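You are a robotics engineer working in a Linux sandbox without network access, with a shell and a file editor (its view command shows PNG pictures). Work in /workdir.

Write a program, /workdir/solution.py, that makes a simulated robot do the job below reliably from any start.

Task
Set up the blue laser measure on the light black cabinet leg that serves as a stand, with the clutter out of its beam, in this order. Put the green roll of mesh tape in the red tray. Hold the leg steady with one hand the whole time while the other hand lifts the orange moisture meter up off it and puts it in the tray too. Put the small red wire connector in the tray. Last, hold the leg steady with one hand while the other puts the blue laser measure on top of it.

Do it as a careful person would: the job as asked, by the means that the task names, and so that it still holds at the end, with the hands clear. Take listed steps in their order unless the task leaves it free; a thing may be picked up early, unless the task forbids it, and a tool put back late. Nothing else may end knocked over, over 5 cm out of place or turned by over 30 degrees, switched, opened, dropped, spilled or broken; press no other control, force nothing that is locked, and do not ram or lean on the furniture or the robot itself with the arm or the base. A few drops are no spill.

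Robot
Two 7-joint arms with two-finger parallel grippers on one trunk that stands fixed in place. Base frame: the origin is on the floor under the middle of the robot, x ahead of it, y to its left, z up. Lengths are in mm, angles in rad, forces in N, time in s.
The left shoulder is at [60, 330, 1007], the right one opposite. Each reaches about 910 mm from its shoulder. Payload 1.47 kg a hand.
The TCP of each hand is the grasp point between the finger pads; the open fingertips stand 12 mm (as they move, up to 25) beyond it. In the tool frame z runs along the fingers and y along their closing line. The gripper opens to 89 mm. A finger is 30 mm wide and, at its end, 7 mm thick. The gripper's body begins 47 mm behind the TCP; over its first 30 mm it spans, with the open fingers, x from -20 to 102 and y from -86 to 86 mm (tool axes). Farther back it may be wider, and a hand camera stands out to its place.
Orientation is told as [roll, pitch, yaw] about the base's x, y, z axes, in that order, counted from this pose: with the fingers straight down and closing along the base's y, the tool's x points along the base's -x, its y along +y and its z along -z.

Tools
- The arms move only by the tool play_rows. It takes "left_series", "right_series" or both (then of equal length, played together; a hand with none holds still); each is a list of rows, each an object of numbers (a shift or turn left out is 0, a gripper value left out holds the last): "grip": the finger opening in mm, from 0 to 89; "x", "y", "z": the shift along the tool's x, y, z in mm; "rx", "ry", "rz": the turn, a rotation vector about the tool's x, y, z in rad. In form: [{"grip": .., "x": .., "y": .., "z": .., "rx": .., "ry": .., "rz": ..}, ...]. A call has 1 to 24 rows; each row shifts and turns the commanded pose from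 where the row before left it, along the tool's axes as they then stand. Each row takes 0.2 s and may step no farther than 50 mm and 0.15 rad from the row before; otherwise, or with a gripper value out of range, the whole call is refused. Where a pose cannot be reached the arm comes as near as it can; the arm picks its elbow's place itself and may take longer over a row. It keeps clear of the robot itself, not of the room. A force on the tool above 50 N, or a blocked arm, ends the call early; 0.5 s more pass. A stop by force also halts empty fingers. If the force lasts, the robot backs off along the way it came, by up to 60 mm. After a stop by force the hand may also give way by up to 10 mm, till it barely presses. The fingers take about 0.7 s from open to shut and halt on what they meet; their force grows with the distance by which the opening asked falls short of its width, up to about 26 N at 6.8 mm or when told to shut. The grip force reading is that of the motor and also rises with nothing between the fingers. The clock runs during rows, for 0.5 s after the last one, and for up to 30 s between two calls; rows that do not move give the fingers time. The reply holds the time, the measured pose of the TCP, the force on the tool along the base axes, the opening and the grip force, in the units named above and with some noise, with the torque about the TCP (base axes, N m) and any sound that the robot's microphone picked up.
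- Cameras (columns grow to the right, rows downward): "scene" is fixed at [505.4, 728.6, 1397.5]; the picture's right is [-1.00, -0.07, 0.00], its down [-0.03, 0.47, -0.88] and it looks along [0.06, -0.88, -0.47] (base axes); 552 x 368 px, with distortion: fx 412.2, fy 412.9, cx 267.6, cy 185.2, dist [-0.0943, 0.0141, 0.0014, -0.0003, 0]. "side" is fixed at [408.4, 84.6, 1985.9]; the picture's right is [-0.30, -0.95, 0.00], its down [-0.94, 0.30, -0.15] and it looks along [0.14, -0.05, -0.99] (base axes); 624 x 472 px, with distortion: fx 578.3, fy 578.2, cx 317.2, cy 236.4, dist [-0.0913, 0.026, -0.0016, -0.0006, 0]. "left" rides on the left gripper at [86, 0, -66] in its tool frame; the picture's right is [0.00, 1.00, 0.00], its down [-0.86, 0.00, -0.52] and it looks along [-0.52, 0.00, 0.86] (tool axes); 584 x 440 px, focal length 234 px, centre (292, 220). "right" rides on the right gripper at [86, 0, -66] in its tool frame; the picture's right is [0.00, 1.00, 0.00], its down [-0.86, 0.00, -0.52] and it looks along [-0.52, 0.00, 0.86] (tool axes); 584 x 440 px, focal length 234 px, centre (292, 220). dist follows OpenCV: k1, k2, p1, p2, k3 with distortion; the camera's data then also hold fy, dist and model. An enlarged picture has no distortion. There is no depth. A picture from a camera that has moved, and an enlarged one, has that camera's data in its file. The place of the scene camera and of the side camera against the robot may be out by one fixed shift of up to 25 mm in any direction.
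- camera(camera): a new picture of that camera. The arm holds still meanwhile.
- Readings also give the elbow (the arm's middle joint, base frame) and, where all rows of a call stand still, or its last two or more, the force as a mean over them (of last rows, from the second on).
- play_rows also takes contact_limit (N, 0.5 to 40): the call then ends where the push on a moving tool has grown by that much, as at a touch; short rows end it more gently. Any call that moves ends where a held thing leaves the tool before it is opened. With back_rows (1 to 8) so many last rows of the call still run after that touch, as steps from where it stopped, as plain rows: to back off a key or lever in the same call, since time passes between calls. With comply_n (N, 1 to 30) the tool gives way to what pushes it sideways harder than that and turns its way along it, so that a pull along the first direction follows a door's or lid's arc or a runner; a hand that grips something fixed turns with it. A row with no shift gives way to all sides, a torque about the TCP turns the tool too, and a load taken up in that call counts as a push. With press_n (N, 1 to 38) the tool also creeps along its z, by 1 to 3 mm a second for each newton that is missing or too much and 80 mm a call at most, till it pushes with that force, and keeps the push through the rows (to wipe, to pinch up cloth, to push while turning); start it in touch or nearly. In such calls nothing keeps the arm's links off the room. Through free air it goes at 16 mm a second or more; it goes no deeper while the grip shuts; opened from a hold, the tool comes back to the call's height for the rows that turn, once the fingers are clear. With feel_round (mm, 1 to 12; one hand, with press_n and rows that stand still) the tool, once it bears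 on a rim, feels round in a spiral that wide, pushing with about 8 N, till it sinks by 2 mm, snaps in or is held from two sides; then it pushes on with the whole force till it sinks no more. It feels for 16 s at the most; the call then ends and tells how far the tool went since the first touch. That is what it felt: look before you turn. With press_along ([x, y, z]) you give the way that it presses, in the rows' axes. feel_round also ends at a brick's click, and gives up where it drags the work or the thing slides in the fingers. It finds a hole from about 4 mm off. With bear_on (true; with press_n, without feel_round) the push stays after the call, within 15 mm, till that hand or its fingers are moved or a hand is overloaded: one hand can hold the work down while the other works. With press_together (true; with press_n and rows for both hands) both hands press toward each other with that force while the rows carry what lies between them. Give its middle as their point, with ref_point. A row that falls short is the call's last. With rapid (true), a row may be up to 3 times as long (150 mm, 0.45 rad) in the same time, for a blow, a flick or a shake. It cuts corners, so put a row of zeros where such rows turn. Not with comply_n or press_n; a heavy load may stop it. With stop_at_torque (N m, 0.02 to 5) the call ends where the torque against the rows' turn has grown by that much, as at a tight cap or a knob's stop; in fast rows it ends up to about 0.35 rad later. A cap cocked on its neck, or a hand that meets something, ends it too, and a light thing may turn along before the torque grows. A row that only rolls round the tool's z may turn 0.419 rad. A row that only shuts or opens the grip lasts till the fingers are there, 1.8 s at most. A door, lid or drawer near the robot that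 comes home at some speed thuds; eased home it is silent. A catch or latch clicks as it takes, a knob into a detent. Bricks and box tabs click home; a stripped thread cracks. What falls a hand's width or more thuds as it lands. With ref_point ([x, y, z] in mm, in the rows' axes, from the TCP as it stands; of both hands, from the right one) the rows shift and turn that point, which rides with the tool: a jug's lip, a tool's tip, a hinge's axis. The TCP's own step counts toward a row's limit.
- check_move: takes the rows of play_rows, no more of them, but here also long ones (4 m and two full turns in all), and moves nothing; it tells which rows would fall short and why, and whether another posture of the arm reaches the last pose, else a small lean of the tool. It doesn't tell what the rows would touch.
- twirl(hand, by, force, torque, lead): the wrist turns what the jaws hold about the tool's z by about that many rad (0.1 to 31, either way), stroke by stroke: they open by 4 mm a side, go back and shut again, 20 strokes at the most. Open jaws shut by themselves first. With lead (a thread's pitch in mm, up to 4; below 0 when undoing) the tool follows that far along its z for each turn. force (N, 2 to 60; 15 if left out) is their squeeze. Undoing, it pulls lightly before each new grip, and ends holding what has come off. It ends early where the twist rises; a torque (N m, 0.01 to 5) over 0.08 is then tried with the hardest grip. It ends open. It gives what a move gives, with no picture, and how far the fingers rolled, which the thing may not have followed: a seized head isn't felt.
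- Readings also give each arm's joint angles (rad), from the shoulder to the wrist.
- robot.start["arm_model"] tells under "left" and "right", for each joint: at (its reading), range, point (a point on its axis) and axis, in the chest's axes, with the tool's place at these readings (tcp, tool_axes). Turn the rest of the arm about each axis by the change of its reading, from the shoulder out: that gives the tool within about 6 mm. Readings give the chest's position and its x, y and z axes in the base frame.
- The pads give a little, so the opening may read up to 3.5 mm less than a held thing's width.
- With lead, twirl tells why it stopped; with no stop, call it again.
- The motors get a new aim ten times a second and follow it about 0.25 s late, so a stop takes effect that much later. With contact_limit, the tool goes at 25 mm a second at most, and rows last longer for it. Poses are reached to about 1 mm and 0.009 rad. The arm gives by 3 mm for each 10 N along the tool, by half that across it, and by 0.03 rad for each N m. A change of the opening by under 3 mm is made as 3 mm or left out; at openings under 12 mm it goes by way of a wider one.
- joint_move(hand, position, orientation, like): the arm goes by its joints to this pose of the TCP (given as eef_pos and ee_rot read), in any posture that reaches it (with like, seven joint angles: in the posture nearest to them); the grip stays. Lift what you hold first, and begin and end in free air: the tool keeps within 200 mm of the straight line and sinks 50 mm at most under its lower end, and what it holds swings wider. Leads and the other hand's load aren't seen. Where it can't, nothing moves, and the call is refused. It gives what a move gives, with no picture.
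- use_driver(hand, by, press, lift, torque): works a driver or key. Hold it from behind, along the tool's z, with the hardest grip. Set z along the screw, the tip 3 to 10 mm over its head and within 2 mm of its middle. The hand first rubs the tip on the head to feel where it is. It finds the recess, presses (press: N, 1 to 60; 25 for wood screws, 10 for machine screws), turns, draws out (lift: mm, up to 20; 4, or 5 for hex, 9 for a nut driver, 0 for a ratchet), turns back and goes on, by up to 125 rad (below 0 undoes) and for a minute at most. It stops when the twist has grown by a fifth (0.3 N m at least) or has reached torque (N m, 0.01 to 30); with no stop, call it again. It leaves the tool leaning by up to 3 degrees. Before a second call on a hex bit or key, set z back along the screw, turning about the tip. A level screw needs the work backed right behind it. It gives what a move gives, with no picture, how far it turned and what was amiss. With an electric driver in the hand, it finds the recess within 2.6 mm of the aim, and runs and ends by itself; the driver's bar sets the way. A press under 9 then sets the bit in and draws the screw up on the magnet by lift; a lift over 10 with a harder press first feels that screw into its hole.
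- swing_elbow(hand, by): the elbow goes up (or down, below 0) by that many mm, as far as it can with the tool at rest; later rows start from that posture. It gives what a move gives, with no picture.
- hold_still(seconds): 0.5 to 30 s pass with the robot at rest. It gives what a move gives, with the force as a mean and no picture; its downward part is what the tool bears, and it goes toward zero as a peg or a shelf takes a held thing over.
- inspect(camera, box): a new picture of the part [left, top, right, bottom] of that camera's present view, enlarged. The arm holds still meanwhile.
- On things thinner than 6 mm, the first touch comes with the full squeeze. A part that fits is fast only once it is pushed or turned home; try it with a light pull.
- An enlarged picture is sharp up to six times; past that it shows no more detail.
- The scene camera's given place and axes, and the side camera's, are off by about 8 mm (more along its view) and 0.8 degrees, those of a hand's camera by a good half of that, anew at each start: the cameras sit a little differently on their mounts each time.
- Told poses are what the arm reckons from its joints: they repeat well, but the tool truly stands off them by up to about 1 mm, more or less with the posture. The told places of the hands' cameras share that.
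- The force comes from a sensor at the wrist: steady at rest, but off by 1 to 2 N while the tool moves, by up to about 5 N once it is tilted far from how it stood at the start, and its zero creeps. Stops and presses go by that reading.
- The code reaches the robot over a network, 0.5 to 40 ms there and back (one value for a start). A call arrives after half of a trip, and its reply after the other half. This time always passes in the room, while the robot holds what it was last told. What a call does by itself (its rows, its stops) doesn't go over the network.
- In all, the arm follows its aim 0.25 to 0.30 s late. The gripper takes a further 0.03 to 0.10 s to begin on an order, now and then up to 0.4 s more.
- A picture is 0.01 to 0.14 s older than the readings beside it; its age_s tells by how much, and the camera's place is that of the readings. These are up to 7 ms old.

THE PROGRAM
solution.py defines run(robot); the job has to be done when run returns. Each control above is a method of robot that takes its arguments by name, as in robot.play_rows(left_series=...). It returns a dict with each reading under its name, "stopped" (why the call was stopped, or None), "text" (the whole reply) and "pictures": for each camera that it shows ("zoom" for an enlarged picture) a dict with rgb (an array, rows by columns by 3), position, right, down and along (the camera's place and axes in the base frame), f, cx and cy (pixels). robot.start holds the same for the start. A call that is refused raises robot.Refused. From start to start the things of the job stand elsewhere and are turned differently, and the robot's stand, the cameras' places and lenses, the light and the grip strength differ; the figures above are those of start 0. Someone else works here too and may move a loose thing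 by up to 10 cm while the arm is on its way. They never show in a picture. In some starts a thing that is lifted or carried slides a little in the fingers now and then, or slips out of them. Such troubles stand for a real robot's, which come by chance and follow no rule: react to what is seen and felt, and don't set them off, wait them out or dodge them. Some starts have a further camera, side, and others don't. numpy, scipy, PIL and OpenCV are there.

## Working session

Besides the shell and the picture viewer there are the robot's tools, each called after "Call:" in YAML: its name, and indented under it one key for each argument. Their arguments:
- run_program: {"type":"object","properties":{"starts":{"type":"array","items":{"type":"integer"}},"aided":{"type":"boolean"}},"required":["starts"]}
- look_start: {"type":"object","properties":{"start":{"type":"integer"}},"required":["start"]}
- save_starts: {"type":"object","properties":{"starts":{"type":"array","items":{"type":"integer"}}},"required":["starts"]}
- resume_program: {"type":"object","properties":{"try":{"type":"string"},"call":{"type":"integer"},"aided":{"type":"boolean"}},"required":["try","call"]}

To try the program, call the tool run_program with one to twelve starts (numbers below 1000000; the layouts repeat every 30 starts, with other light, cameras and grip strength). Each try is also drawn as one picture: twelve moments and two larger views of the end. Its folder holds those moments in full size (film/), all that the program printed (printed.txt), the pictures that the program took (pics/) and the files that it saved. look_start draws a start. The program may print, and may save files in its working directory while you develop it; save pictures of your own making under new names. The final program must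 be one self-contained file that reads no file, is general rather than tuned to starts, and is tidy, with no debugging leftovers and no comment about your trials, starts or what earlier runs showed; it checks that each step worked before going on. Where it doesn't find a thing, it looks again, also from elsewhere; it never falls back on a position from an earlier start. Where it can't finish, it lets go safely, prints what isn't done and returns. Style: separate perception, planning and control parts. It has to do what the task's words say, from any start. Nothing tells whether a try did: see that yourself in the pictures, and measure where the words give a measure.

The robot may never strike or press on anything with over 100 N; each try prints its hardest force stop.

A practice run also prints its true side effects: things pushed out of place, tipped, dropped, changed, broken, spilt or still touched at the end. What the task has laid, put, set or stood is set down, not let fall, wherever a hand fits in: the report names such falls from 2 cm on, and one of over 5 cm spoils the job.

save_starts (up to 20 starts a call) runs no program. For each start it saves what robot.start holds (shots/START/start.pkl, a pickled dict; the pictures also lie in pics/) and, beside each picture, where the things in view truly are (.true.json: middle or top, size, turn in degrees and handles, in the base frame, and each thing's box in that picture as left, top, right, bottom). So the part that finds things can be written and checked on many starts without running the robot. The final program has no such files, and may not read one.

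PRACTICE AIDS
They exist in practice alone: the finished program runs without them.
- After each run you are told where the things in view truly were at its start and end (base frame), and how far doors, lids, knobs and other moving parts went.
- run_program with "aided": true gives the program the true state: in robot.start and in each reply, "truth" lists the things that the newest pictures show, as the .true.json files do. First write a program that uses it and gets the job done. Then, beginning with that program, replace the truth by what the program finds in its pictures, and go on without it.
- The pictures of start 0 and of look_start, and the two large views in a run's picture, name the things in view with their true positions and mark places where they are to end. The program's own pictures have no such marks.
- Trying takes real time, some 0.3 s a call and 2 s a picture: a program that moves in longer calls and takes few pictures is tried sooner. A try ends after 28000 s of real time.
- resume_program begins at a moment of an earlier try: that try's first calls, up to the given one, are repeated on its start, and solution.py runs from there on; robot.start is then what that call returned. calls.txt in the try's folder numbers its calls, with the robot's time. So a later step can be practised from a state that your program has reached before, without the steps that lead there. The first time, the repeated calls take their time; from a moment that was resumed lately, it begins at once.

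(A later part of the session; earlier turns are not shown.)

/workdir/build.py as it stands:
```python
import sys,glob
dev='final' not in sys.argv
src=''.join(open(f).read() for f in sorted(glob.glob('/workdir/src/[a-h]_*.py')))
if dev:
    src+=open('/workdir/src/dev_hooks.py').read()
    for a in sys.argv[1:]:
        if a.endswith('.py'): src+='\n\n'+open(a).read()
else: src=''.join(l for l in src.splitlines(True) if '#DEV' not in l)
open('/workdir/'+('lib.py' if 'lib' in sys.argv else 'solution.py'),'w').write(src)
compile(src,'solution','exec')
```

```bash
cd /workdir && sed -n 325,482p src/f_task.py; cat src/e_control.py
```

```text
    def pick(self, plan, thing, planned):
        grasp, hand = plan.grasp, plan.grasp.hand
        self.approach(grasp, plan.way_in, thing, planned)
        # On a device this is the full force, yet the fingers can't shut on its keys if it slips.
        aim = 0 if thing.round else grasp.width - 14
        gap = self.driver.squeeze(hand, grasp.width, aim)
        note('gripped', thing.name, gap, grasp.width)  #DEV
        if not -8 < gap - grasp.width < (8 if thing.round else 3):
            self.driver.let_go(hand, grasp.opening)
            self.lookout.lost.add(thing)
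            self.lookout.fallen.update({thing} & {CONNECTOR})
            raise Setback(f"the fingers missed the {thing.name}")
        self.lookout.load = SimpleNamespace(hand=hand, thing=thing, held=grasp.held, width=gap,
                                            aim=aim, origin=self.room.poses.pop(thing))
        self.trails[hand] = []
        off = self.driver.tool(hand) @ invert(grasp.tool)
        try:
            self.convey([off @ pose for pose in plan.lift.waypoints], step=5, contact_limit=15)
        except Setback:
            if not (plan.lift.roofed and self.lookout.load):
                raise
            self.work_loose()

    def work_loose(self):
        """Draw a load that is wedged by the wall toward the bench's front, rocking it."""
        load, driver, front = self.lookout.load, self.driver, -self.room.bench[:3, 1]
        start = driver.tool(load.hand)
        for stroke in range(30):
            tool = driver.tool(load.hand)
            if (tool - start)[:3, 3] @ front > 20:
                return
            pivot = shift(*((tool @ load.held)[:3, 3] - 0.9 * load.thing.radius * front))
            angles = 0.12 * (-1) ** stroke * np.sin(np.arange(1, 7) * np.pi / 6)
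            driver.press_through(load.hand, [pivot @ turn(z=angle) @ invert(pivot) @ tool
                                             for angle in angles], front, min(35, 26 + 2 * stroke))
            self.check_grip()
        self.put_down_here()
        raise Setback(f"the {load.thing.name} is stuck")

    def convey(self, waypoints, **options):
        """Move the loaded hand, and check that the load is still in it."""
        try:
            self.follow(self.lookout.load.hand, waypoints, **options)
        finally:
            self.check_grip()

    def check_grip(self):
        load = self.lookout.load
        if self.driver.gap(load.hand) < (load.width + load.aim) / 2:
            self.lookout.lose_load()
            raise Setback(f"the {load.thing.name} slipped out of the fingers")

    def look_past_load(self):
        shot = self.lookout.shoot(self.lookout.load.hand)
        self.lookout.weigh_up_load(shot)
        self.lookout.observe([shot])

    def choose_delivery(self, places):
        """A way for the load to one of these places, with as much room as can be had."""
        load, room = self.lookout.load, self.lookout.now()
        wary = room.wary().steadied() if self.hold else room.wary()
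        for model, tries, thorough in ((wary, 4, False), (room, 6, False), (room, 12, True)):
            space = Workspace(model, load.hand)
            delivery = plan_delivery(space, space.joints, load.thing, load.held, space.gap, places,
                                     tries, thorough)
            if delivery:
                break
        return delivery

    def carry_along(self, waypoints):
        """Carry the load through waypoints while it stays as it is held; tells whether it does."""
        load = self.lookout.load
        held = load.held
        for waypoint in waypoints:
            start = self.driver.tool(load.hand)
            try:
                self.convey([waypoint])
            except Setback:
                if self.lookout.load:
                    self.convey([start], step=12)
                raise
            self.look_past_load()
            if displacement(load.thing, held, load.held) > 7:
                return False
        return True

    def bring_over(self, targets):
        """Carry the load to just over a target, as often as it takes; gives the delivery."""
        load, driver, poses = self.lookout.load, self.driver, self.room.poses
        hand, thing = load.hand, load.thing
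        self.look_past_load()
        for _ in range(6):
            held, planned = load.held, dict(poses)
            delivery = self.choose_delivery(
                targets(self.room, thing, resting_attitude(thing, driver.tool(hand) @ held)))
            if delivery is None:
                break
            note('delivery', delivery.cost, 'short', delivery.short, 'cl', delivery.carry.clearance, delivery.target[:3, 3])  #DEV
            if self.carry_along(delivery.carry.waypoints[:-1]) and all(
                    displacement(one, pose, poses[one]) < 4 for one, pose in planned.items()
                    if length((pose - delivery.target)[:2, 3]) < one.radius + 150):
                delivery.tool = delivery.tool @ held @ invert(load.held)
                return delivery
        raise Setback(f"there is no way to set the {thing.name} down")

    def deliver(self, targets):
        """Set the load down on a target by touch, let go and back out."""
        load, driver = self.lookout.load, self.driver
        hand, thing = load.hand, load.thing
        delivery = self.bring_over(targets)
        down = delivery.tool
        over = shift(z=driver.tool(hand)[2, 3] - down[2, 3]) @ down
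        self.convey([over], step=8)
        touched = (driver.glide(hand, shift(z=6) @ down, step=5, contact_limit=3.5)
                   or driver.glide(hand, shift(z=0 if delivery.short else -5) @ down, step=1.5,
                                   contact_limit=2.5))
        self.check_grip()
        note('set down', bool(touched), (driver.tool(hand) - down)[:3, 3])  #DEV
        if touched and driver.tool(hand)[2, 3] - down[2, 3] > 12:
            self.convey([over], step=8)
            raise Setback(f"the {thing.name} met something on the way down")
        driver.let_go(hand, delivery.opening)
        self.lookout.load = None
        self.lookout.expect(thing, delivery.target)
        off = shift(*(driver.tool(hand) - delivery.way_out.tools[0])[:3, 3])
        self.follow(hand, [off @ waypoint for waypoint in delivery.way_out.waypoints], step=12)

    def put_aside(self):
        """Set the load down on the free bench, or failing that, where it is."""
        load = self.lookout.load
        try:
            self.deliver(lambda room, thing, attitude: bench_targets(
                Workspace(room.imagined({thing: load.origin}), load.hand), thing, attitude))
        except Setback:
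            if self.lookout.load:
                self.put_down_here()
            raise

    def put_down_here(self):
        """Lower the load till something bears it, and let go."""
        load, driver = self.lookout.load, self.driver
        tool = driver.tool(load.hand)
        drop = load.thing.foot(tool @ load.held) - BENCH_TOP + 3
        driver.glide(load.hand, shift(z=-drop) @ tool, step=4, contact_limit=3)
        driver.let_go(load.hand, load.width + 14)
        self.lookout.lose_load()
        self.back_out(load.hand)

    def drag(self, plan, thing, planned):
        """Slide a thing over the bench with the fingertips on its top."""
        hand, driver = plan.touch.hand, self.driver
        above = self.approach(plan.touch, plan.way_in, thing, planned) @ plan.touch.tool
        if not driver.glide(hand, shift(z=-14) @ above, step=1.5, contact_limit=3):
            raise Setback(f"the fingertips missed the {thing.name}")
        start = driver.tool(hand)
        driver.press_through(hand, subdivided([start, plan.slide @ start], 7, 1)[1:], -UP, 4)
        self.trails[hand] = []
        slide = shift(*(driver.tool(hand) - start)[:2, 3])


# ======================================================================================
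# Control
# ======================================================================================

FINGERS_DOWN = np.diag([-1.0, 1.0, -1.0])


class Driver:
    """The robot's controls in terms of poses, and its latest readings.

    Each move gives the reason why it stopped early, or None.
    """

    def __init__(self, robot):
        self.robot = robot
        self.readings = dict(robot.start)

    def tool(self, hand):
        spin = Rotation.from_euler("xyz", self.readings[hand + "_ee_rot"]).as_matrix()
        return pose_of(self.readings[hand + "_eef_pos"], spin @ FINGERS_DOWN)

    def joints(self, hand):
        return np.array(self.readings[hand + "_joint angles"], float)

    def gap(self, hand):
        return float(np.clip(self.readings[hand + "_finger_gap"], 0, OPEN))

    def is_leaning(self, hand):
        return re.search(f"the {hand} [a-z ]+ leant on", self.readings["text"]) is not None

    def picture(self, camera):
        return self.robot.camera(camera=camera)["pictures"][camera]

    def command(self, control, **arguments):
        reply = getattr(self.robot, control)(**arguments)
        self.readings.update(reply)
        trace_call(self, control, arguments, reply)  #DEV
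        return reply["stopped"]

    def pause(self, seconds):
        self.command("hold_still", seconds=seconds)

    def pass_through(self, hand, poses, **options):
        """Take the tool through these poses, one row each."""
        rows = []
        for start, end in zip([self.tool(hand)] + list(poses), poses):
            step = invert(start) @ end
            values = np.r_[step[:3, 3], Rotation.from_matrix(step[:3, :3]).as_rotvec()]
            rows.append(dict(zip(("x", "y", "z", "rx", "ry", "rz"), values.tolist())))
        for first in range(0, len(rows), 24):
            series = {hand + "_series": rows[first:first + 24]}
            stopped = self.command("play_rows", **series, **options)
            if stopped:
                return stopped
        return None

    def glide(self, hand, goal, step=30.0, **options):
        """Move the tool straight to a pose; long steps start and end gently."""
        start = self.tool(hand)
        distance, angle = apart(start, goal)
        if distance < 0.7 and angle < 0.006:
            return None
        count = int(np.ceil(max(distance / step, angle / min(0.13, step / 200))))
        shares = np.r_[0.3, 0.7, np.ones(count - 1), 0.7, 0.3] if step > 8 else np.ones(count)
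        poses = blend(start, goal, np.cumsum(shares) / shares.sum())
        return self.pass_through(hand, poses, **options)

    def swing(self, hand, arm, joints):
        """Move an arm by its joints, or along the same way by rows where that is refused."""
        tool = arm.tool(joints)
        angles = Rotation.from_matrix(tool[:3, :3] @ FINGERS_DOWN).as_euler("xyz")
        try:
            return self.command("joint_move", hand=hand, position=tool[:3, 3].tolist(),
                                orientation=angles.tolist(), like=joints.tolist())
        except self.robot.Refused as refusal:  #DEV
            note('REFUSED', refusal)  #DEV
            way = list(arm.tool(np.linspace(self.joints(hand), joints, 12)[1:]))  #DEV
            return self.pass_through(hand, subdivided([self.tool(hand)] + way, 35, 0.13)[1:])  #DEV
        except self.robot.Refused:
            way = list(arm.tool(np.linspace(self.joints(hand), joints, 12)[1:]))
            return self.pass_through(hand, subdivided([self.tool(hand)] + way, 35, 0.13)[1:])

    def grip(self, hand, *gaps):
        """Take the fingers through these openings."""
        rows = [{"grip": float(np.clip(gap, 0, OPEN))} for gap in gaps]
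        return self.command("play_rows", **{hand + "_series": rows})

    def set_gap(self, hand, gap):
        if abs(self.gap(hand) - gap) > 2.5:
            self.grip(hand, gap)

    def squeeze(self, hand, width, aim=0.0):
        """Close toward an opening on something of about this width, slowly where they meet."""
        for _ in range(3):
            gaps = np.arange(min(self.gap(hand) - 3, width + 15), width - 7, -3)
            # A thing that turns between the closing fingers ends the call as if it had left them.
            if "left the tool" not in (self.grip(hand, *gaps, aim) or ""):
                break
        return self.gap(hand)

    def let_go(self, hand, opening):
        """Open the fingers, slowly at first."""
        gap = self.gap(hand)
        self.grip(hand, *np.arange(gap + 1, min(opening - 3, gap + 14), 3), opening)

    def press_through(self, hand, poses, direction, force):
        """Take the tool through these poses while it presses in a direction."""
        return self.pass_through(hand, poses, press_n=force,
                                 press_along=(direction @ self.tool(hand)[:3, :3]).tolist())
```

```bash
cd /workdir && sleep 120; cat o25.txt; tail -2 o37.txt; grep FAIL o37.txt
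```

```text
035_start132 l 2.3>wr 3.1 4s | r 4.0>wr 4.0 9s | l 1.8>wl 1.8 1s | l 2.5>wl 2.5 2s
032_start115 none>None 0s | r 6.1>wr 6.1 2s | r 4.0>wr 4.0 1s | none>None 0s
032_start145 none>None 0s | r 5.9>wr 5.9 2s | r 3.7>wr 3.7 1s | none>None 0s
Traceback (most recent call last):
  File "/workdir/q25.py", line 8, in <module>
    tr=open(f'runs/{run}/trace.txt').read(); out=[]
       ~~~~^^^^^^^^^^^^^^^^^^^^^^^^^
FileNotFoundError: [Errno 2] No such file or directory: 'runs/032_start104/trace.txt'
21 028_start21 272 99 OK ['plan 6.6'] 7s
21 028_start21 332 81 OK ['plan 3.3'] 1s
```

```bash
cd /workdir && cat src/dev_hooks.py; cat tr.sh; pkill -f q37.py; grep -c OK o37.txt; grep -c FAIL o37.txt; python build.py
```

```text
import pickle, time, re
np.set_printoptions(precision=1, suppress=True, linewidth=220)
DEV = SimpleNamespace(n=0, shots=0, file=None, truth={}, t0=time.time(), clock=0, robot=None)
TRUE = {TRAY: 'punch list tray', TAPE: 'mesh tape', METER: 'moisture meter', LASER: 'laser measure', CONNECTOR: 'wire connector', LEG: 'cabinet leg'}
def note(*a):
    if DEV.file:
        print('%5.1f|%4.0f' % (DEV.clock, time.process_time()), *[('%.2f' % x if isinstance(x, (float, np.floating)) else x) for x in a], file=DEV.file, flush=True)
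def start_trace(robot):
    DEV.file = open('trace.txt', 'w')
    pickle.dump({k: robot.start[k] for k in ('arm_model', 'chest position', 'chest axes')}, open('robot.pkl', 'wb'))
    def picture(self, camera):
        reply = self.robot.camera(camera=camera); DEV.raw = reply.get('truth')
        return reply['pictures'][camera]
    Driver.picture = picture; DEV.raw = robot.start.get('truth')
def true_pose(thing):
    raw = DEV.raw
    if isinstance(raw, dict): raw = raw.get('things')
    for t in raw or ():
        if t['name'] == TRUE[thing] and 'centre' in t:
            return shift(*t['centre']) @ turn(z=np.radians(t['yaw'])) @ shift(-7.5 if thing is METER else 0)
def trace_call(driver, control, arguments, reply):
    DEV.n += 1; DEV.clock = reply['clock']
    h = arguments.get('hand') or ('left' if 'left_series' in arguments else 'right')
    rows = arguments.get(h + '_series', [])
    extra = [l for l in reply['text'].split('\n') if l.strip() and not l.startswith(('left_', 'right_', 'chest', 'clock')) and 'joints allow a turn' not in l and not l.startswith('stopped')]
    dq = ' dq %.2f' % np.abs(driver.joints(h) - arguments['like']).max() if 'like' in arguments else ''
    note('  >', h[0], control[:5], len(rows), driver.tool(h)[:3, 3], 'F', np.array(reply[h + '_wrist_force']), 'g', driver.gap(h), dq, (reply['stopped'] or '')[:110], ' '.join(extra)[:260])
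def dump_room(room):
    return dict(bench=room.bench, poses={k.name: v for k, v in room.poses.items()}, stances=dict(room.stances), clutter=None if room.clutter is None else room.clutter.data)
def keep_shot(job, shot, picture):
    DEV.shots += 1; shot.number = DEV.shots; DEV.room = job.room
    shot.truth = {k: true_pose(k) for k in TRUE}
    pickle.dump(dict(camera=shot.camera, picture=picture, mounts=dict(job.mounts), gap=shot.gap, bodies=shot.bodies, things={k.name: v for k, v in shot.things.items()}, truth={k.name: v for k, v in shot.truth.items()}, load=job.load and job.load.thing.name, room=dump_room(job.room)), open('s%03d.pkl' % DEV.shots, 'wb'))
def off_truth(shot, thing, pose):
    t = shot.truth[thing]
    return '' if t is None else 'err %s' % (pose - t)[:3, 3]
def note_sight(job, what, thing, shots, found):
    old = job.room.poses.get(thing)
    note('     ', what, thing.name.split()[-1], ','.join(s.camera[0] + str(s.number) for s in shots), *(('none',) if found is None else (found.pose[:3, 3], '%.0f' % np.degrees(heading(found.pose[:, 0])), 'up %.0f' % found.pose[2, 2], 'sup', found.support, 'view', found.in_view, 'moved', '-' if old is None else apart(old, found.pose)[0], off_truth(shots[-1], thing, found.pose))))
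def note_clutter(room):
    if room.clutter is not None:
        p = carry(invert(room.bench), np.c_[room.clutter.data, np.zeros(room.clutter.n)])
        note('clutter', len(p), p.min(0)[:2], p.max(0)[:2])
def note_plan(p):
    DEV.plans = getattr(DEV, 'plans', 0) + 1
    pickle.dump(dump_room(DEV.room), open('p%02d.pkl' % DEV.plans, 'wb'))
    if not p: return note('PLAN', DEV.plans, 'none')
    if hasattr(p, 'touch'): return note('PLAN', DEV.plans, 'drag', p.touch.hand, p.slide[:2, 3], p.cost)
    g = p.grasp; d = p.delivery
    note('PLAN', DEV.plans, '%s %.1f(g%.1f t%.0f x%.0f o%d|d%.1f sh%d cl%.0f)' % (g.hand[0], p.cost, g.cost, np.degrees(np.arccos(-g.tool[2, 2])), length(g.held[:3, 3]), g.opening - g.width, d.cost, d.short, d.carry.clearance), p.hold and 'hold %.1f spare %.0f slope %.0f' % (p.hold.cost, p.spare, np.degrees(np.arcsin(-p.hold.tool[2, 2]))))
# tr.sh RUN: the main lines of a trace
grep -v "  fit \|  > \| bench \|clutter" runs/$1/trace.txt | cut -c1-${2:-150}
97
0
```

Call:
run_program:
  starts: [139,140,141,142,143,144,146,147,148,149,162,175]
  aided: true

```text
start 139: the program ran to its end; ended at 267 s after 172 calls; force stops 0; side effects: none; picture: runs/036_start139/film.png
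truly, at the start (base frame, mm): mesh tape middle [648.0, -368.0, 915.0], turned 110.0 degrees; punch list tray top [506.0, -146.0, 894.0], turned -47.0 degrees; cabinet leg middle [621.0, 86.0, 940.0], turned -135.0 degrees; moisture meter middle [616.0, 81.0, 1004.0], turned -135.0 degrees; wire connector middle [711.0, 60.0, 903.0], turned -158.0 degrees; laser measure middle [820.0, 376.0, 905.0], turned 161.0 degrees; punch list tray middle [506.0, -146.0, 920.0], turned -47.0 degrees; moisture meter power switch middle [656.0, 122.0, 1025.0], turned to -0.0 degrees (shut 0.0, open 50.0)
truly, at the end (base frame, mm): mesh tape middle [531.0, -182.0, 919.0], turned 105.0 degrees; cabinet leg middle [621.0, 85.0, 940.0], turned -136.0 degrees; moisture meter middle [451.0, -89.0, 908.0], turned -129.0 degrees; wire connector middle [532.0, -188.0, 907.0], turned 174.0 degrees; laser measure middle [620.0, 85.0, 1005.0], turned 60.0 degrees
truly, parts that move: moisture meter power switch turns from 0 (shut) to 50 (open) degrees: -0 at the start, -0 to -0 on the way, -0 at the end; laser measure measure key slides from 0 (shut) to 4 (open) mm: -0 at the start, -0 to -0 on the way, -0 at the end; laser measure power switch turns from 0 (shut) to 50 (open) degrees: 0 at the start, 0 to 0 on the way, -0 at the end
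Trying again to put the laser measure on the cabinet leg: the laser measure is not where it was
All four steps are done.

start 140: the program ran to its end; ended at 338 s after 199 calls; force stops 0; side effects: none; picture: runs/036_start140/film.png
truly, at the start (base frame, mm): mesh tape middle [666.0, -484.0, 915.0], turned -179.0 degrees; punch list tray top [461.0, -236.0, 894.0], turned 124.0 degrees; cabinet leg middle [613.0, -47.0, 940.0], turned -135.0 degrees; moisture meter middle [608.0, -53.0, 1004.0], turned -135.0 degrees; wire connector middle [656.0, -167.0, 903.0], turned -37.0 degrees; laser measure middle [924.0, 193.0, 905.0], turned 77.0 degrees; punch list tray middle [461.0, -236.0, 920.0], turned 124.0 degrees; moisture meter power switch middle [649.0, -12.0, 1025.0], turned to -0.0 degrees (shut 0.0, open 50.0)
truly, at the end (base frame, mm): mesh tape middle [440.0, -196.0, 919.0], turned -166.0 degrees; cabinet leg middle [614.0, -48.0, 940.0], turned -135.0 degrees; moisture meter middle [500.0, -296.0, 908.0], turned -146.0 degrees; wire connector middle [438.0, -196.0, 907.0], turned -57.0 degrees; laser measure middle [615.0, -48.0, 1005.0], turned 50.0 degrees; punch list tray middle [461.0, -236.0, 920.0], turned 124.0 degrees; moisture meter power switch middle [548.0, -264.0, 929.0], turned to -0.0 degrees (shut 0.0, open 50.0)
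truly, parts that move: moisture meter power switch turns from 0 (shut) to 50 (open) degrees: -0 at the start, -0 to -0 on the way, -0 at the end; laser measure measure key slides from 0 (shut) to 4 (open) mm: -0 at the start, -0 to -0 on the way, -0 at the end; laser measure power switch turns from 0 (shut) to 50 (open) degrees: 0 at the start, 0 to 0 on the way, -0 at the end
Trying again to put the mesh tape in the red tray: the mesh tape is not where it was
All four steps are done.

start 141: the program ran to its end; ended at 270 s after 177 calls; force stops 0; side effects: none; picture: runs/036_start141/film.png
truly, at the start (base frame, mm): mesh tape middle [621.0, -366.0, 915.0], turned 113.0 degrees; punch list tray top [428.0, -145.0, 894.0], turned -45.0 degrees; cabinet leg middle [605.0, 32.0, 940.0], turned -135.0 degrees; moisture meter middle [599.0, 27.0, 1004.0], turned -135.0 degrees; wire connector middle [544.0, -59.0, 903.0], turned 47.0 degrees; laser measure middle [625.0, 140.0, 905.0], turned 137.0 degrees; punch list tray middle [428.0, -145.0, 920.0], turned -45.0 degrees; moisture meter power switch middle [640.0, 67.0, 1025.0], turned to -0.0 degrees (shut 0.0, open 50.0); laser measure measure key middle [637.0, 129.0, 924.0], slid to -0.0 (shut 0.0, open 4.0); laser measure power switch middle [661.0, 107.0, 927.0], turned to 0.0 degrees (shut 0.0, open 50.0)
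truly, at the end (base frame, mm): mesh tape middle [400.0, -109.0, 919.0], turned -162.0 degrees; punch list tray top [428.0, -145.0, 894.0], turned -45.0 degrees; cabinet leg middle [603.0, 35.0, 940.0], turned -121.0 degrees; moisture meter middle [479.0, -196.0, 908.0], turned -135.0 degrees; wire connector middle [401.0, -109.0, 907.0], turned 42.0 degrees; laser measure middle [602.0, 34.0, 1005.0], turned -150.0 degrees
truly, parts that move: moisture meter power switch turns from 0 (shut) to 50 (open) degrees: -0 at the start, -0 to -0 on the way, -0 at the end; laser measure measure key slides from 0 (shut) to 4 (open) mm: -0 at the start, -0 to -0 on the way, -0 at the end; laser measure power switch turns from 0 (shut) to 50 (open) degrees: 0 at the start, 0 to 0 on the way, -0 at the end
Trying again to put the mesh tape in the red tray: the mesh tape is not where it was
All four steps are done.

start 142: the program ran to its end; ended at 262 s after 156 calls; force stops 0; side effects: none; picture: runs/036_start142/film.png
truly, at the start (base frame, mm): mesh tape middle [741.0, -259.0, 915.0], turned -58.0 degrees; punch list tray top [525.0, -2.0, 894.0], turned 36.0 degrees; cabinet leg middle [740.0, 108.0, 940.0], turned -135.0 degrees; moisture meter middle [735.0, 103.0, 1004.0], turned -135.0 degrees; wire connector middle [852.0, 161.0, 903.0], turned -164.0 degrees; laser measure middle [794.0, 323.0, 905.0], turned -48.0 degrees; punch list tray middle [525.0, -2.0, 920.0], turned 36.0 degrees; moisture meter power switch middle [776.0, 144.0, 1025.0], turned to -0.0 degrees (shut 0.0, open 50.0)
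truly, at the end (base frame, mm): mesh tape middle [491.0, -31.0, 919.0], turned -26.0 degrees; cabinet leg middle [741.0, 108.0, 940.0], turned -137.0 degrees; moisture meter middle [574.0, 44.0, 908.0], turned 126.0 degrees; wire connector middle [485.0, -32.0, 907.0], turned -138.0 degrees; laser measure middle [743.0, 107.0, 1005.0], turned -10.0 degrees
truly, parts that move: moisture meter power switch turns from 0 (shut) to 50 (open) degrees: -0 at the start, -0 to -0 on the way, -0 at the end; laser measure measure key slides from 0 (shut) to 4 (open) mm: -0 at the start, -0 to -0 on the way, -0 at the end; laser measure power switch turns from 0 (shut) to 50 (open) degrees: 0 at the start, 0 to 0 on the way, -0 at the end
All four steps are done.

start 143: the program ran to its end; ended at 330 s after 194 calls; force stops 0; side effects: none; picture: runs/036_start143/film.png
truly, at the start (base frame, mm): mesh tape middle [740.0, -213.0, 915.0], turned -103.0 degrees; punch list tray top [551.0, 15.0, 894.0], turned -45.0 degrees; cabinet leg middle [728.0, 192.0, 940.0], turned -135.0 degrees; moisture meter middle [722.0, 186.0, 1004.0], turned -135.0 degrees; wire connector middle [658.0, 91.0, 903.0], turned 9.0 degrees; laser measure middle [795.0, 346.0, 905.0], turned 139.0 degrees; punch list tray middle [551.0, 15.0, 920.0], turned -45.0 degrees
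truly, at the end (base frame, mm): mesh tape middle [586.0, -13.0, 919.0], turned -4.0 degrees; cabinet leg middle [728.0, 192.0, 940.0], turned -135.0 degrees; moisture meter middle [500.0, 62.0, 908.0], turned -135.0 degrees; wire connector middle [586.0, -14.0, 907.0], turned 23.0 degrees; laser measure middle [729.0, 191.0, 1005.0], turned -150.0 degrees
truly, parts that move: moisture meter power switch turns from 0 (shut) to 50 (open) degrees: -0 at the start, -0 to -0 on the way, -0 at the end; laser measure measure key slides from 0 (shut) to 4 (open) mm: -0 at the start, -0 to -0 on the way, -0 at the end; laser measure power switch turns from 0 (shut) to 50 (open) degrees: 0 at the start, 0 to 0 on the way, -0 at the end
All four steps are done.

start 144: the program ran to its end; ended at 345 s after 207 calls; force stops 0; side effects: none; picture: runs/036_start144/film.png
truly, at the start (base frame, mm): mesh tape middle [722.0, -398.0, 915.0], turned 161.0 degrees; punch list tray top [438.0, -154.0, 894.0], turned 144.0 degrees; cabinet leg middle [675.0, -39.0, 940.0], turned -135.0 degrees; moisture meter middle [670.0, -44.0, 1004.0], turned -135.0 degrees; wire connector middle [742.0, 3.0, 903.0], turned -53.0 degrees; laser measure middle [904.0, 92.0, 905.0], turned 52.0 degrees; moisture meter power switch middle [711.0, -3.0, 1025.0], turned to -0.0 degrees (shut 0.0, open 50.0); punch list tray middle [438.0, -154.0, 920.0], turned 144.0 degrees
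truly, at the end (base frame, mm): mesh tape middle [405.0, -126.0, 919.0], turned -103.0 degrees; cabinet leg middle [674.0, -38.0, 940.0], turned -136.0 degrees; moisture meter middle [502.0, -201.0, 908.0], turned -133.0 degrees; wire connector middle [399.0, -127.0, 907.0], turned -77.0 degrees; laser measure middle [675.0, -42.0, 1005.0], turned 10.0 degrees
truly, parts that move: moisture meter power switch turns from 0 (shut) to 50 (open) degrees: -0 at the start, -0 to -0 on the way, -0 at the end; laser measure power switch turns from 0 (shut) to 50 (open) degrees: 0 at the start, 0 to 0 on the way, -0 at the end; laser measure measure key slides from 0 (shut) to 4 (open) mm: -0 at the start, -0 to -0 on the way, -0 at the end
Trying again to put the laser measure on the cabinet leg: the laser measure is not where it was
All four steps are done.

start 146: the program ran to its end; ended at 295 s after 199 calls; force stops 0; side effects: none; picture: runs/036_start146/film.png
truly, at the start (base frame, mm): mesh tape middle [720.0, -263.0, 915.0], turned -40.0 degrees; punch list tray top [508.0, -74.0, 894.0], turned 140.0 degrees; cabinet leg middle [741.0, 37.0, 940.0], turned -135.0 degrees; moisture meter middle [736.0, 32.0, 1004.0], turned -135.0 degrees; wire connector middle [814.0, 97.0, 903.0], turned 75.0 degrees; laser measure middle [921.0, 194.0, 905.0], turned -31.0 degrees; punch list tray middle [508.0, -74.0, 920.0], turned 140.0 degrees
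truly, at the end (base frame, mm): mesh tape middle [479.0, -43.0, 919.0], turned 59.0 degrees; cabinet leg middle [742.0, 37.0, 940.0], turned -136.0 degrees; moisture meter middle [554.0, -124.0, 908.0], turned -130.0 degrees; wire connector middle [487.0, -46.0, 907.0], turned 97.0 degrees; laser measure middle [743.0, 37.0, 1005.0], turned -1.0 degrees
truly, parts that move: moisture meter power switch turns from 0 (shut) to 50 (open) degrees: -0 at the start, -0 to -0 on the way, -0 at the end; laser measure power switch turns from 0 (shut) to 50 (open) degrees: 0 at the start, 0 to 0.1 on the way, 0 at the end; laser measure measure key slides from 0 (shut) to 4 (open) mm: -0 at the start, -0 to -0 on the way, -0 at the end
Trying again to put the mesh tape in the red tray: the mesh tape is not where it was
Trying again to put the laser measure on the cabinet leg: the laser measure slipped out of the fingers
All four steps are done.

start 147: the program ran to its end; ended at 313 s after 197 calls; force stops 0; side effects: none; picture: runs/036_start147/film.png
truly, at the start (base frame, mm): mesh tape middle [704.0, -370.0, 915.0], turned -160.0 degrees; punch list tray top [458.0, -130.0, 894.0], turned 50.0 degrees; cabinet leg middle [677.0, 30.0, 940.0], turned -135.0 degrees; moisture meter middle [672.0, 25.0, 1004.0], turned -135.0 degrees; wire connector middle [636.0, 127.0, 903.0], turned -155.0 degrees; laser measure middle [817.0, 375.0, 905.0], turned -115.0 degrees; moisture meter power switch middle [713.0, 65.0, 1025.0], turned to -0.0 degrees (shut 0.0, open 50.0)
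truly, at the end (base frame, mm): mesh tape middle [433.0, -167.0, 919.0], turned -116.0 degrees; punch list tray top [458.0, -130.0, 894.0], turned 50.0 degrees; cabinet leg middle [677.0, 30.0, 940.0], turned -144.0 degrees; moisture meter middle [505.0, -68.0, 908.0], turned 148.0 degrees; wire connector middle [433.0, -169.0, 907.0], turned -164.0 degrees; laser measure middle [677.0, 29.0, 1005.0], turned -170.0 degrees
truly, parts that move: moisture meter power switch turns from 0 (shut) to 50 (open) degrees: -0 at the start, -0 to -0 on the way, -0 at the end; laser measure measure key slides from 0 (shut) to 4 (open) mm: -0 at the start, -0 to -0 on the way, -0 at the end; laser measure power switch turns from 0 (shut) to 50 (open) degrees: 0 at the start, 0 to 0 on the way, -0 at the end
Trying again to put the laser measure on the cabinet leg: the laser measure is not where it was
Trying again to put the laser measure on the cabinet leg: the laser measure slipped out of the fingers
All four steps are done.

start 148: the program ran to its end; ended at 387 s after 213 calls; force stops 0; side effects: none; picture: runs/036_start148/film.png
truly, at the start (base frame, mm): mesh tape middle [597.0, 155.0, 915.0], turned 177.0 degrees; punch list tray top [372.0, 200.0, 894.0], turned 0.0 degrees; cabinet leg middle [372.0, 450.0, 940.0], turned -90.0 degrees; moisture meter middle [372.0, 443.0, 1004.0], turned -90.0 degrees; wire connector middle [415.0, 328.0, 903.0], turned -47.0 degrees; laser measure middle [501.0, 691.0, 905.0], turned 163.0 degrees; moisture meter power switch middle [372.0, 500.0, 1025.0], turned to -0.0 degrees (shut 0.0, open 50.0); punch list tray middle [372.0, 200.0, 920.0], turned 0.0 degrees
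truly, at the end (base frame, mm): mesh tape middle [327.0, 204.0, 919.0], turned -142.0 degrees; cabinet leg middle [372.0, 450.0, 940.0], turned -90.0 degrees; moisture meter middle [450.0, 203.0, 908.0], turned -98.0 degrees; wire connector middle [327.0, 202.0, 907.0], turned -47.0 degrees; laser measure middle [375.0, 450.0, 1005.0], turned -120.0 degrees; laser measure measure key middle [383.0, 464.0, 1024.0], slid to -0.0 (shut 0.0, open 4.0); laser measure power switch middle [399.0, 492.0, 1027.0], turned to -0.0 degrees (shut 0.0, open 50.0); moisture meter power switch middle [458.0, 260.0, 929.0], turned to -0.0 degrees (shut 0.0, open 50.0); punch list tray middle [372.0, 200.0, 920.0], turned 0.0 degrees
truly, parts that move: moisture meter power switch turns from 0 (shut) to 50 (open) degrees: -0 at the start, -0 to -0 on the way, -0 at the end; laser measure measure key slides from 0 (shut) to 4 (open) mm: -0 at the start, -0 to -0 on the way, -0 at the end; laser measure power switch turns from 0 (shut) to 50 (open) degrees: 0 at the start, 0 to 0 on the way, -0 at the end
All four steps are done.

start 149: the program ran to its end; ended at 384 s after 203 calls; force stops 0; side effects: none; picture: runs/036_start149/film.png
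truly, at the start (base frame, mm): mesh tape middle [690.0, -284.0, 915.0], turned 79.0 degrees; punch list tray top [451.0, 16.0, 894.0], turned 47.0 degrees; cabinet leg middle [624.0, 153.0, 940.0], turned -135.0 degrees; moisture meter middle [619.0, 148.0, 1004.0], turned -135.0 degrees; wire connector middle [694.0, 210.0, 903.0], turned 88.0 degrees; laser measure middle [771.0, 248.0, 905.0], turned -65.0 degrees; punch list tray middle [451.0, 16.0, 920.0], turned 47.0 degrees; moisture meter power switch middle [660.0, 189.0, 1025.0], turned to -0.0 degrees (shut 0.0, open 50.0)
truly, at the end (base frame, mm): mesh tape middle [424.0, -22.0, 919.0], turned 134.0 degrees; punch list tray top [451.0, 16.0, 894.0], turned 46.0 degrees; cabinet leg middle [625.0, 153.0, 940.0], turned -135.0 degrees; moisture meter middle [499.0, 75.0, 908.0], turned 145.0 degrees; wire connector middle [427.0, -21.0, 907.0], turned 94.0 degrees; laser measure middle [626.0, 153.0, 1005.0], turned 20.0 degrees
truly, parts that move: moisture meter power switch turns from 0 (shut) to 50 (open) degrees: -0 at the start, -0 to -0 on the way, -0 at the end; laser measure measure key slides from 0 (shut) to 4 (open) mm: -0 at the start, -0 to -0 on the way, -0 at the end; laser measure power switch turns from 0 (shut) to 50 (open) degrees: 0 at the start, 0 to 0 on the way, -0 at the end
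Trying again to put the laser measure on the cabinet leg: the laser measure slipped out of the fingers
All four steps are done.

start 162: the program ran to its end; ended at 269 s after 158 calls; force stops 0; side effects: none; picture: runs/036_start162/film.png
truly, at the start (base frame, mm): mesh tape middle [663.0, -235.0, 915.0], turned 117.0 degrees; punch list tray top [424.0, -52.0, 894.0], turned -48.0 degrees; cabinet leg middle [659.0, 119.0, 940.0], turned -135.0 degrees; moisture meter middle [654.0, 113.0, 1004.0], turned -135.0 degrees; wire connector middle [635.0, 204.0, 903.0], turned 111.0 degrees; laser measure middle [738.0, 236.0, 905.0], turned 173.0 degrees; punch list tray middle [424.0, -52.0, 920.0], turned -48.0 degrees; moisture meter power switch middle [695.0, 154.0, 1025.0], turned to -0.0 degrees (shut 0.0, open 50.0)
truly, at the end (base frame, mm): mesh tape middle [398.0, -15.0, 919.0], turned 154.0 degrees; punch list tray top [424.0, -52.0, 894.0], turned -48.0 degrees; cabinet leg middle [659.0, 119.0, 940.0], turned -139.0 degrees; moisture meter middle [463.0, -105.0, 908.0], turned -138.0 degrees; wire connector middle [397.0, -13.0, 907.0], turned 102.0 degrees; laser measure middle [660.0, 120.0, 1005.0], turned 90.0 degrees
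truly, parts that move: moisture meter power switch turns from 0 (shut) to 50 (open) degrees: -0 at the start, -0 to -0 on the way, -0 at the end; laser measure measure key slides from 0 (shut) to 4 (open) mm: -0 at the start, -0 to -0 on the way, -0 at the end; laser measure power switch turns from 0 (shut) to 50 (open) degrees: 0 at the start, 0 to 0 on the way, -0 at the end
All four steps are done.

start 175: the program ran to its end; ended at 407 s after 229 calls; force stops 0; side effects: none; picture: runs/036_start175/film.png
truly, at the start (base frame, mm): mesh tape middle [952.0, -179.0, 915.0], turned 104.0 degrees; punch list tray top [703.0, -160.0, 894.0], turned 167.0 degrees; cabinet leg middle [756.0, 100.0, 940.0], turned -90.0 degrees; moisture meter middle [756.0, 92.0, 1004.0], turned -90.0 degrees; wire connector middle [624.0, 205.0, 903.0], turned 45.0 degrees; laser measure middle [888.0, 290.0, 905.0], turned -101.0 degrees; moisture meter power switch middle [756.0, 150.0, 1025.0], turned to -0.0 degrees (shut 0.0, open 50.0)
truly, at the end (base frame, mm): mesh tape middle [659.0, -146.0, 919.0], turned -171.0 degrees; cabinet leg middle [758.0, 100.0, 940.0], turned -90.0 degrees; moisture meter middle [778.0, -177.0, 908.0], turned -110.0 degrees; wire connector middle [663.0, -146.0, 907.0], turned -7.0 degrees; laser measure middle [758.0, 101.0, 1005.0], turned 110.0 degrees
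truly, parts that move: moisture meter power switch turns from 0 (shut) to 50 (open) degrees: -0 at the start, -0 to -0 on the way, -0 at the end; laser measure measure key slides from 0 (shut) to 4 (open) mm: -0 at the start, -0 to -0 on the way, -0 at the end; laser measure power switch turns from 0 (shut) to 50 (open) degrees: 0 at the start, 0 to 0 on the way, -0 at the end
Trying again to put the moisture meter in the red tray: the moisture meter is not where it was
Trying again to put the moisture meter in the red tray: the moisture meter is not where it was
Trying again to put the laser measure on the cabinet leg: the laser measure is not where it was
All four steps are done.
```

```bash
cd /workdir; grep -l "leant" runs/036_*/trace.txt; grep -c "REFUSED" runs/036_*/trace.txt | tr '\n' ' '; echo; for r in 146 147 149; do echo "--- $r"; grep -B9 -A3 "slipped out" runs/036_start$r/trace.txt | cut -c1-230; done
```

```text
runs/036_start139/trace.txt:0 runs/036_start140/trace.txt:0 runs/036_start141/trace.txt:0 runs/036_start142/trace.txt:0 runs/036_start143/trace.txt:0 runs/036_start144/trace.txt:0 runs/036_start146/trace.txt:0 runs/036_start147/trace.txt:0 runs/036_start148/trace.txt:0 runs/036_start149/trace.txt:0 runs/036_start162/trace.txt:0 runs/036_start175/trace.txt:0 
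--- 146
230.6|  30 gripped laser measure 55.20 55
231.8|  30   > l play_ 3 [885.3 216.5 932.7] F [ 0.1  0.4 -1.6] g 55.20   
231.8|  30 in hand laser measure 1.00 0.93 True [-0.3  0.3 -0.8] [-0.1 -0.2 -0.1] s60 err [0.1 0.6 0.2]
231.8|  30 delivery 1.01 short 0 cl 10.30 [ 741.8   37.  1005. ]
233.9|  30   > l play_ 7 [ 884.9  216.2 1034.9] F [ 0.   0.3 -1.6] g 55.20   
233.9|  30 in hand laser measure 1.00 0.93 True [ 0.   0.  -0.1] [-0.   0.   0.1] s61 err [-0.2  1.1  0.3]
233.9|  30       fit leg l61 [740.7  35.7 940. ] -0 up 1 sup 0.83 view 0.33 moved 1.67 err [-1.3 -1.3  0. ]
235.6|  30   > l play_ 8 [ 818.9  154.1 1035.1] F [-0.1  0.6 -0.1] g 40.80  stopped in row 6 (left hand): the held thing left the tool; the commanded pose is now the measured one heard: click, thud
235.6|  30       spot measure l62 [885.  160.1 946.9] -7 up 0 sup 0.64 view 0.75 moved 53.52 err [-1.  -0.9 41.9]
235.6|  30 SETBACK the laser measure slipped out of the fingers
238.7|  30   > l joint 0 [ 759.9  186.1 1015.4] F [ 0.2  0.4 -0.1] g 40.80  dq 0.01  
240.6|  30   > l play_ 1 [ 760.   186.1 1016.1] F [0.2 0.3 0.1] g 88.80   
240.6|  31       spot measure l63 none
--- 147
258.4|  53   > l play_ 9 [772.9 296.2 920.1] F [-0.8  0.1  0.5] g 55.30   
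258.4|  53 gripped laser measure 55.30 55
259.5|  53   > l play_ 3 [773.4 295.9 933.2] F [-0.2  0.7  1.1] g 54.70   
259.5|  53 in hand laser measure 1.00 0.79 False [  0.2   0.2 -14.1] [-0.3 -0.4  0.1] s60 err [ 0.6  0.2 -0.2]
259.5|  53 delivery 1.77 short 0 cl 4.50 [ 677.1   30.4 1005. ]
262.0|  53   > l play_ 9 [ 734.8  305.9 1077.8] F [ 0.2  0.6 -2. ] g 54.70   
262.0|  53 in hand laser measure 1.00 0.79 True [-0.1 -0.1  0.1] [ 0.1  0.2 -0. ] s61 err [-0.   0.  -0.6]
264.0|  53   > l play_ 8 [ 692.2  174.8 1077.5] F [-0.2  0.6 -0.9] g 40.90  stopped in row 8 (left hand): the held thing left the tool; the commanded pose is now the measured one heard: click, thud
264.0|  54       spot measure l62 [727.5 227.  905. ] -139 up 1 sup 0.99 view 1.00 moved 36.46 err [ 0.5 -0.  -0. ]
264.0|  54 SETBACK the laser measure slipped out of the fingers
266.4|  54   > l joint 0 [ 652.7  238.6 1029.4] F [ 0.4  0.3 -0.2] g 40.90  dq 0.01  
267.5|  54   > l play_ 1 [ 652.8  238.5 1029.4] F [ 0.1  0.4 -0.1] g 88.40   
267.5|  54       spot measure l63 [727.4 227.3 905. ] -139 up 1 sup 0.95 view 1.00 moved 0.38 err [ 0.4  0.3 -0. ]
--- 149
236.5| 107   > l play_ 6 [770.6 250.8 919.4] F [0.2 0.5 0.5] g 82.70   
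236.5| 107       fit measure l49 [770.9 248.4 905. ] -65 up 1 sup 1.00 view 0.89 moved 0.33 err [-0.1  0.4 -0. ]
240.2| 107   > l play_ 9 [771.7 249.6 919.7] F [0.  0.8 0.6] g 55.00   
240.2| 107 gripped laser measure 55.00 55
241.4| 107   > l play_ 3 [771.  249.3 931.2] F [ 0.4  0.3 -1.6] g 55.00   
241.4| 108 in hand laser measure 0.99 0.80 True [-0.2 -0.2 -0.7] [-0.5  0.8  0.1] s50 err [-0.2  0.2 -1. ]
241.4| 108 delivery 0.55 short 0 cl 4.19 [749.6 142.  905. ]
243.3| 108   > l play_ 5 [771.2 249.3 966. ] F [0.2 0.3 0.5] g 41.30  stopped in row 5 (left hand): the held thing left the tool; the commanded pose is now the measured one 
243.3| 108       spot measure l51 [771.2 250.7 905. ] -67 up 1 sup 0.91 view 0.88 moved 3.69 err [-0.8  0.7 -0. ]
243.3| 108 SETBACK the laser measure slipped out of the fingers
245.8| 108   > l joint 0 [ 695.6  258.8 1029.4] F [0.7 0.3 0.3] g 41.30  dq 0.01  
247.0| 108   > l play_ 1 [ 695.7  259.  1028.8] F [0.6 0.3 0.4] g 88.90   
247.0| 108       spot measure l52 [771.5 250.3 905. ] -67 up 1 sup 0.96 view 1.00 moved 0.52 err [-0.5  0.3 -0. ]
```

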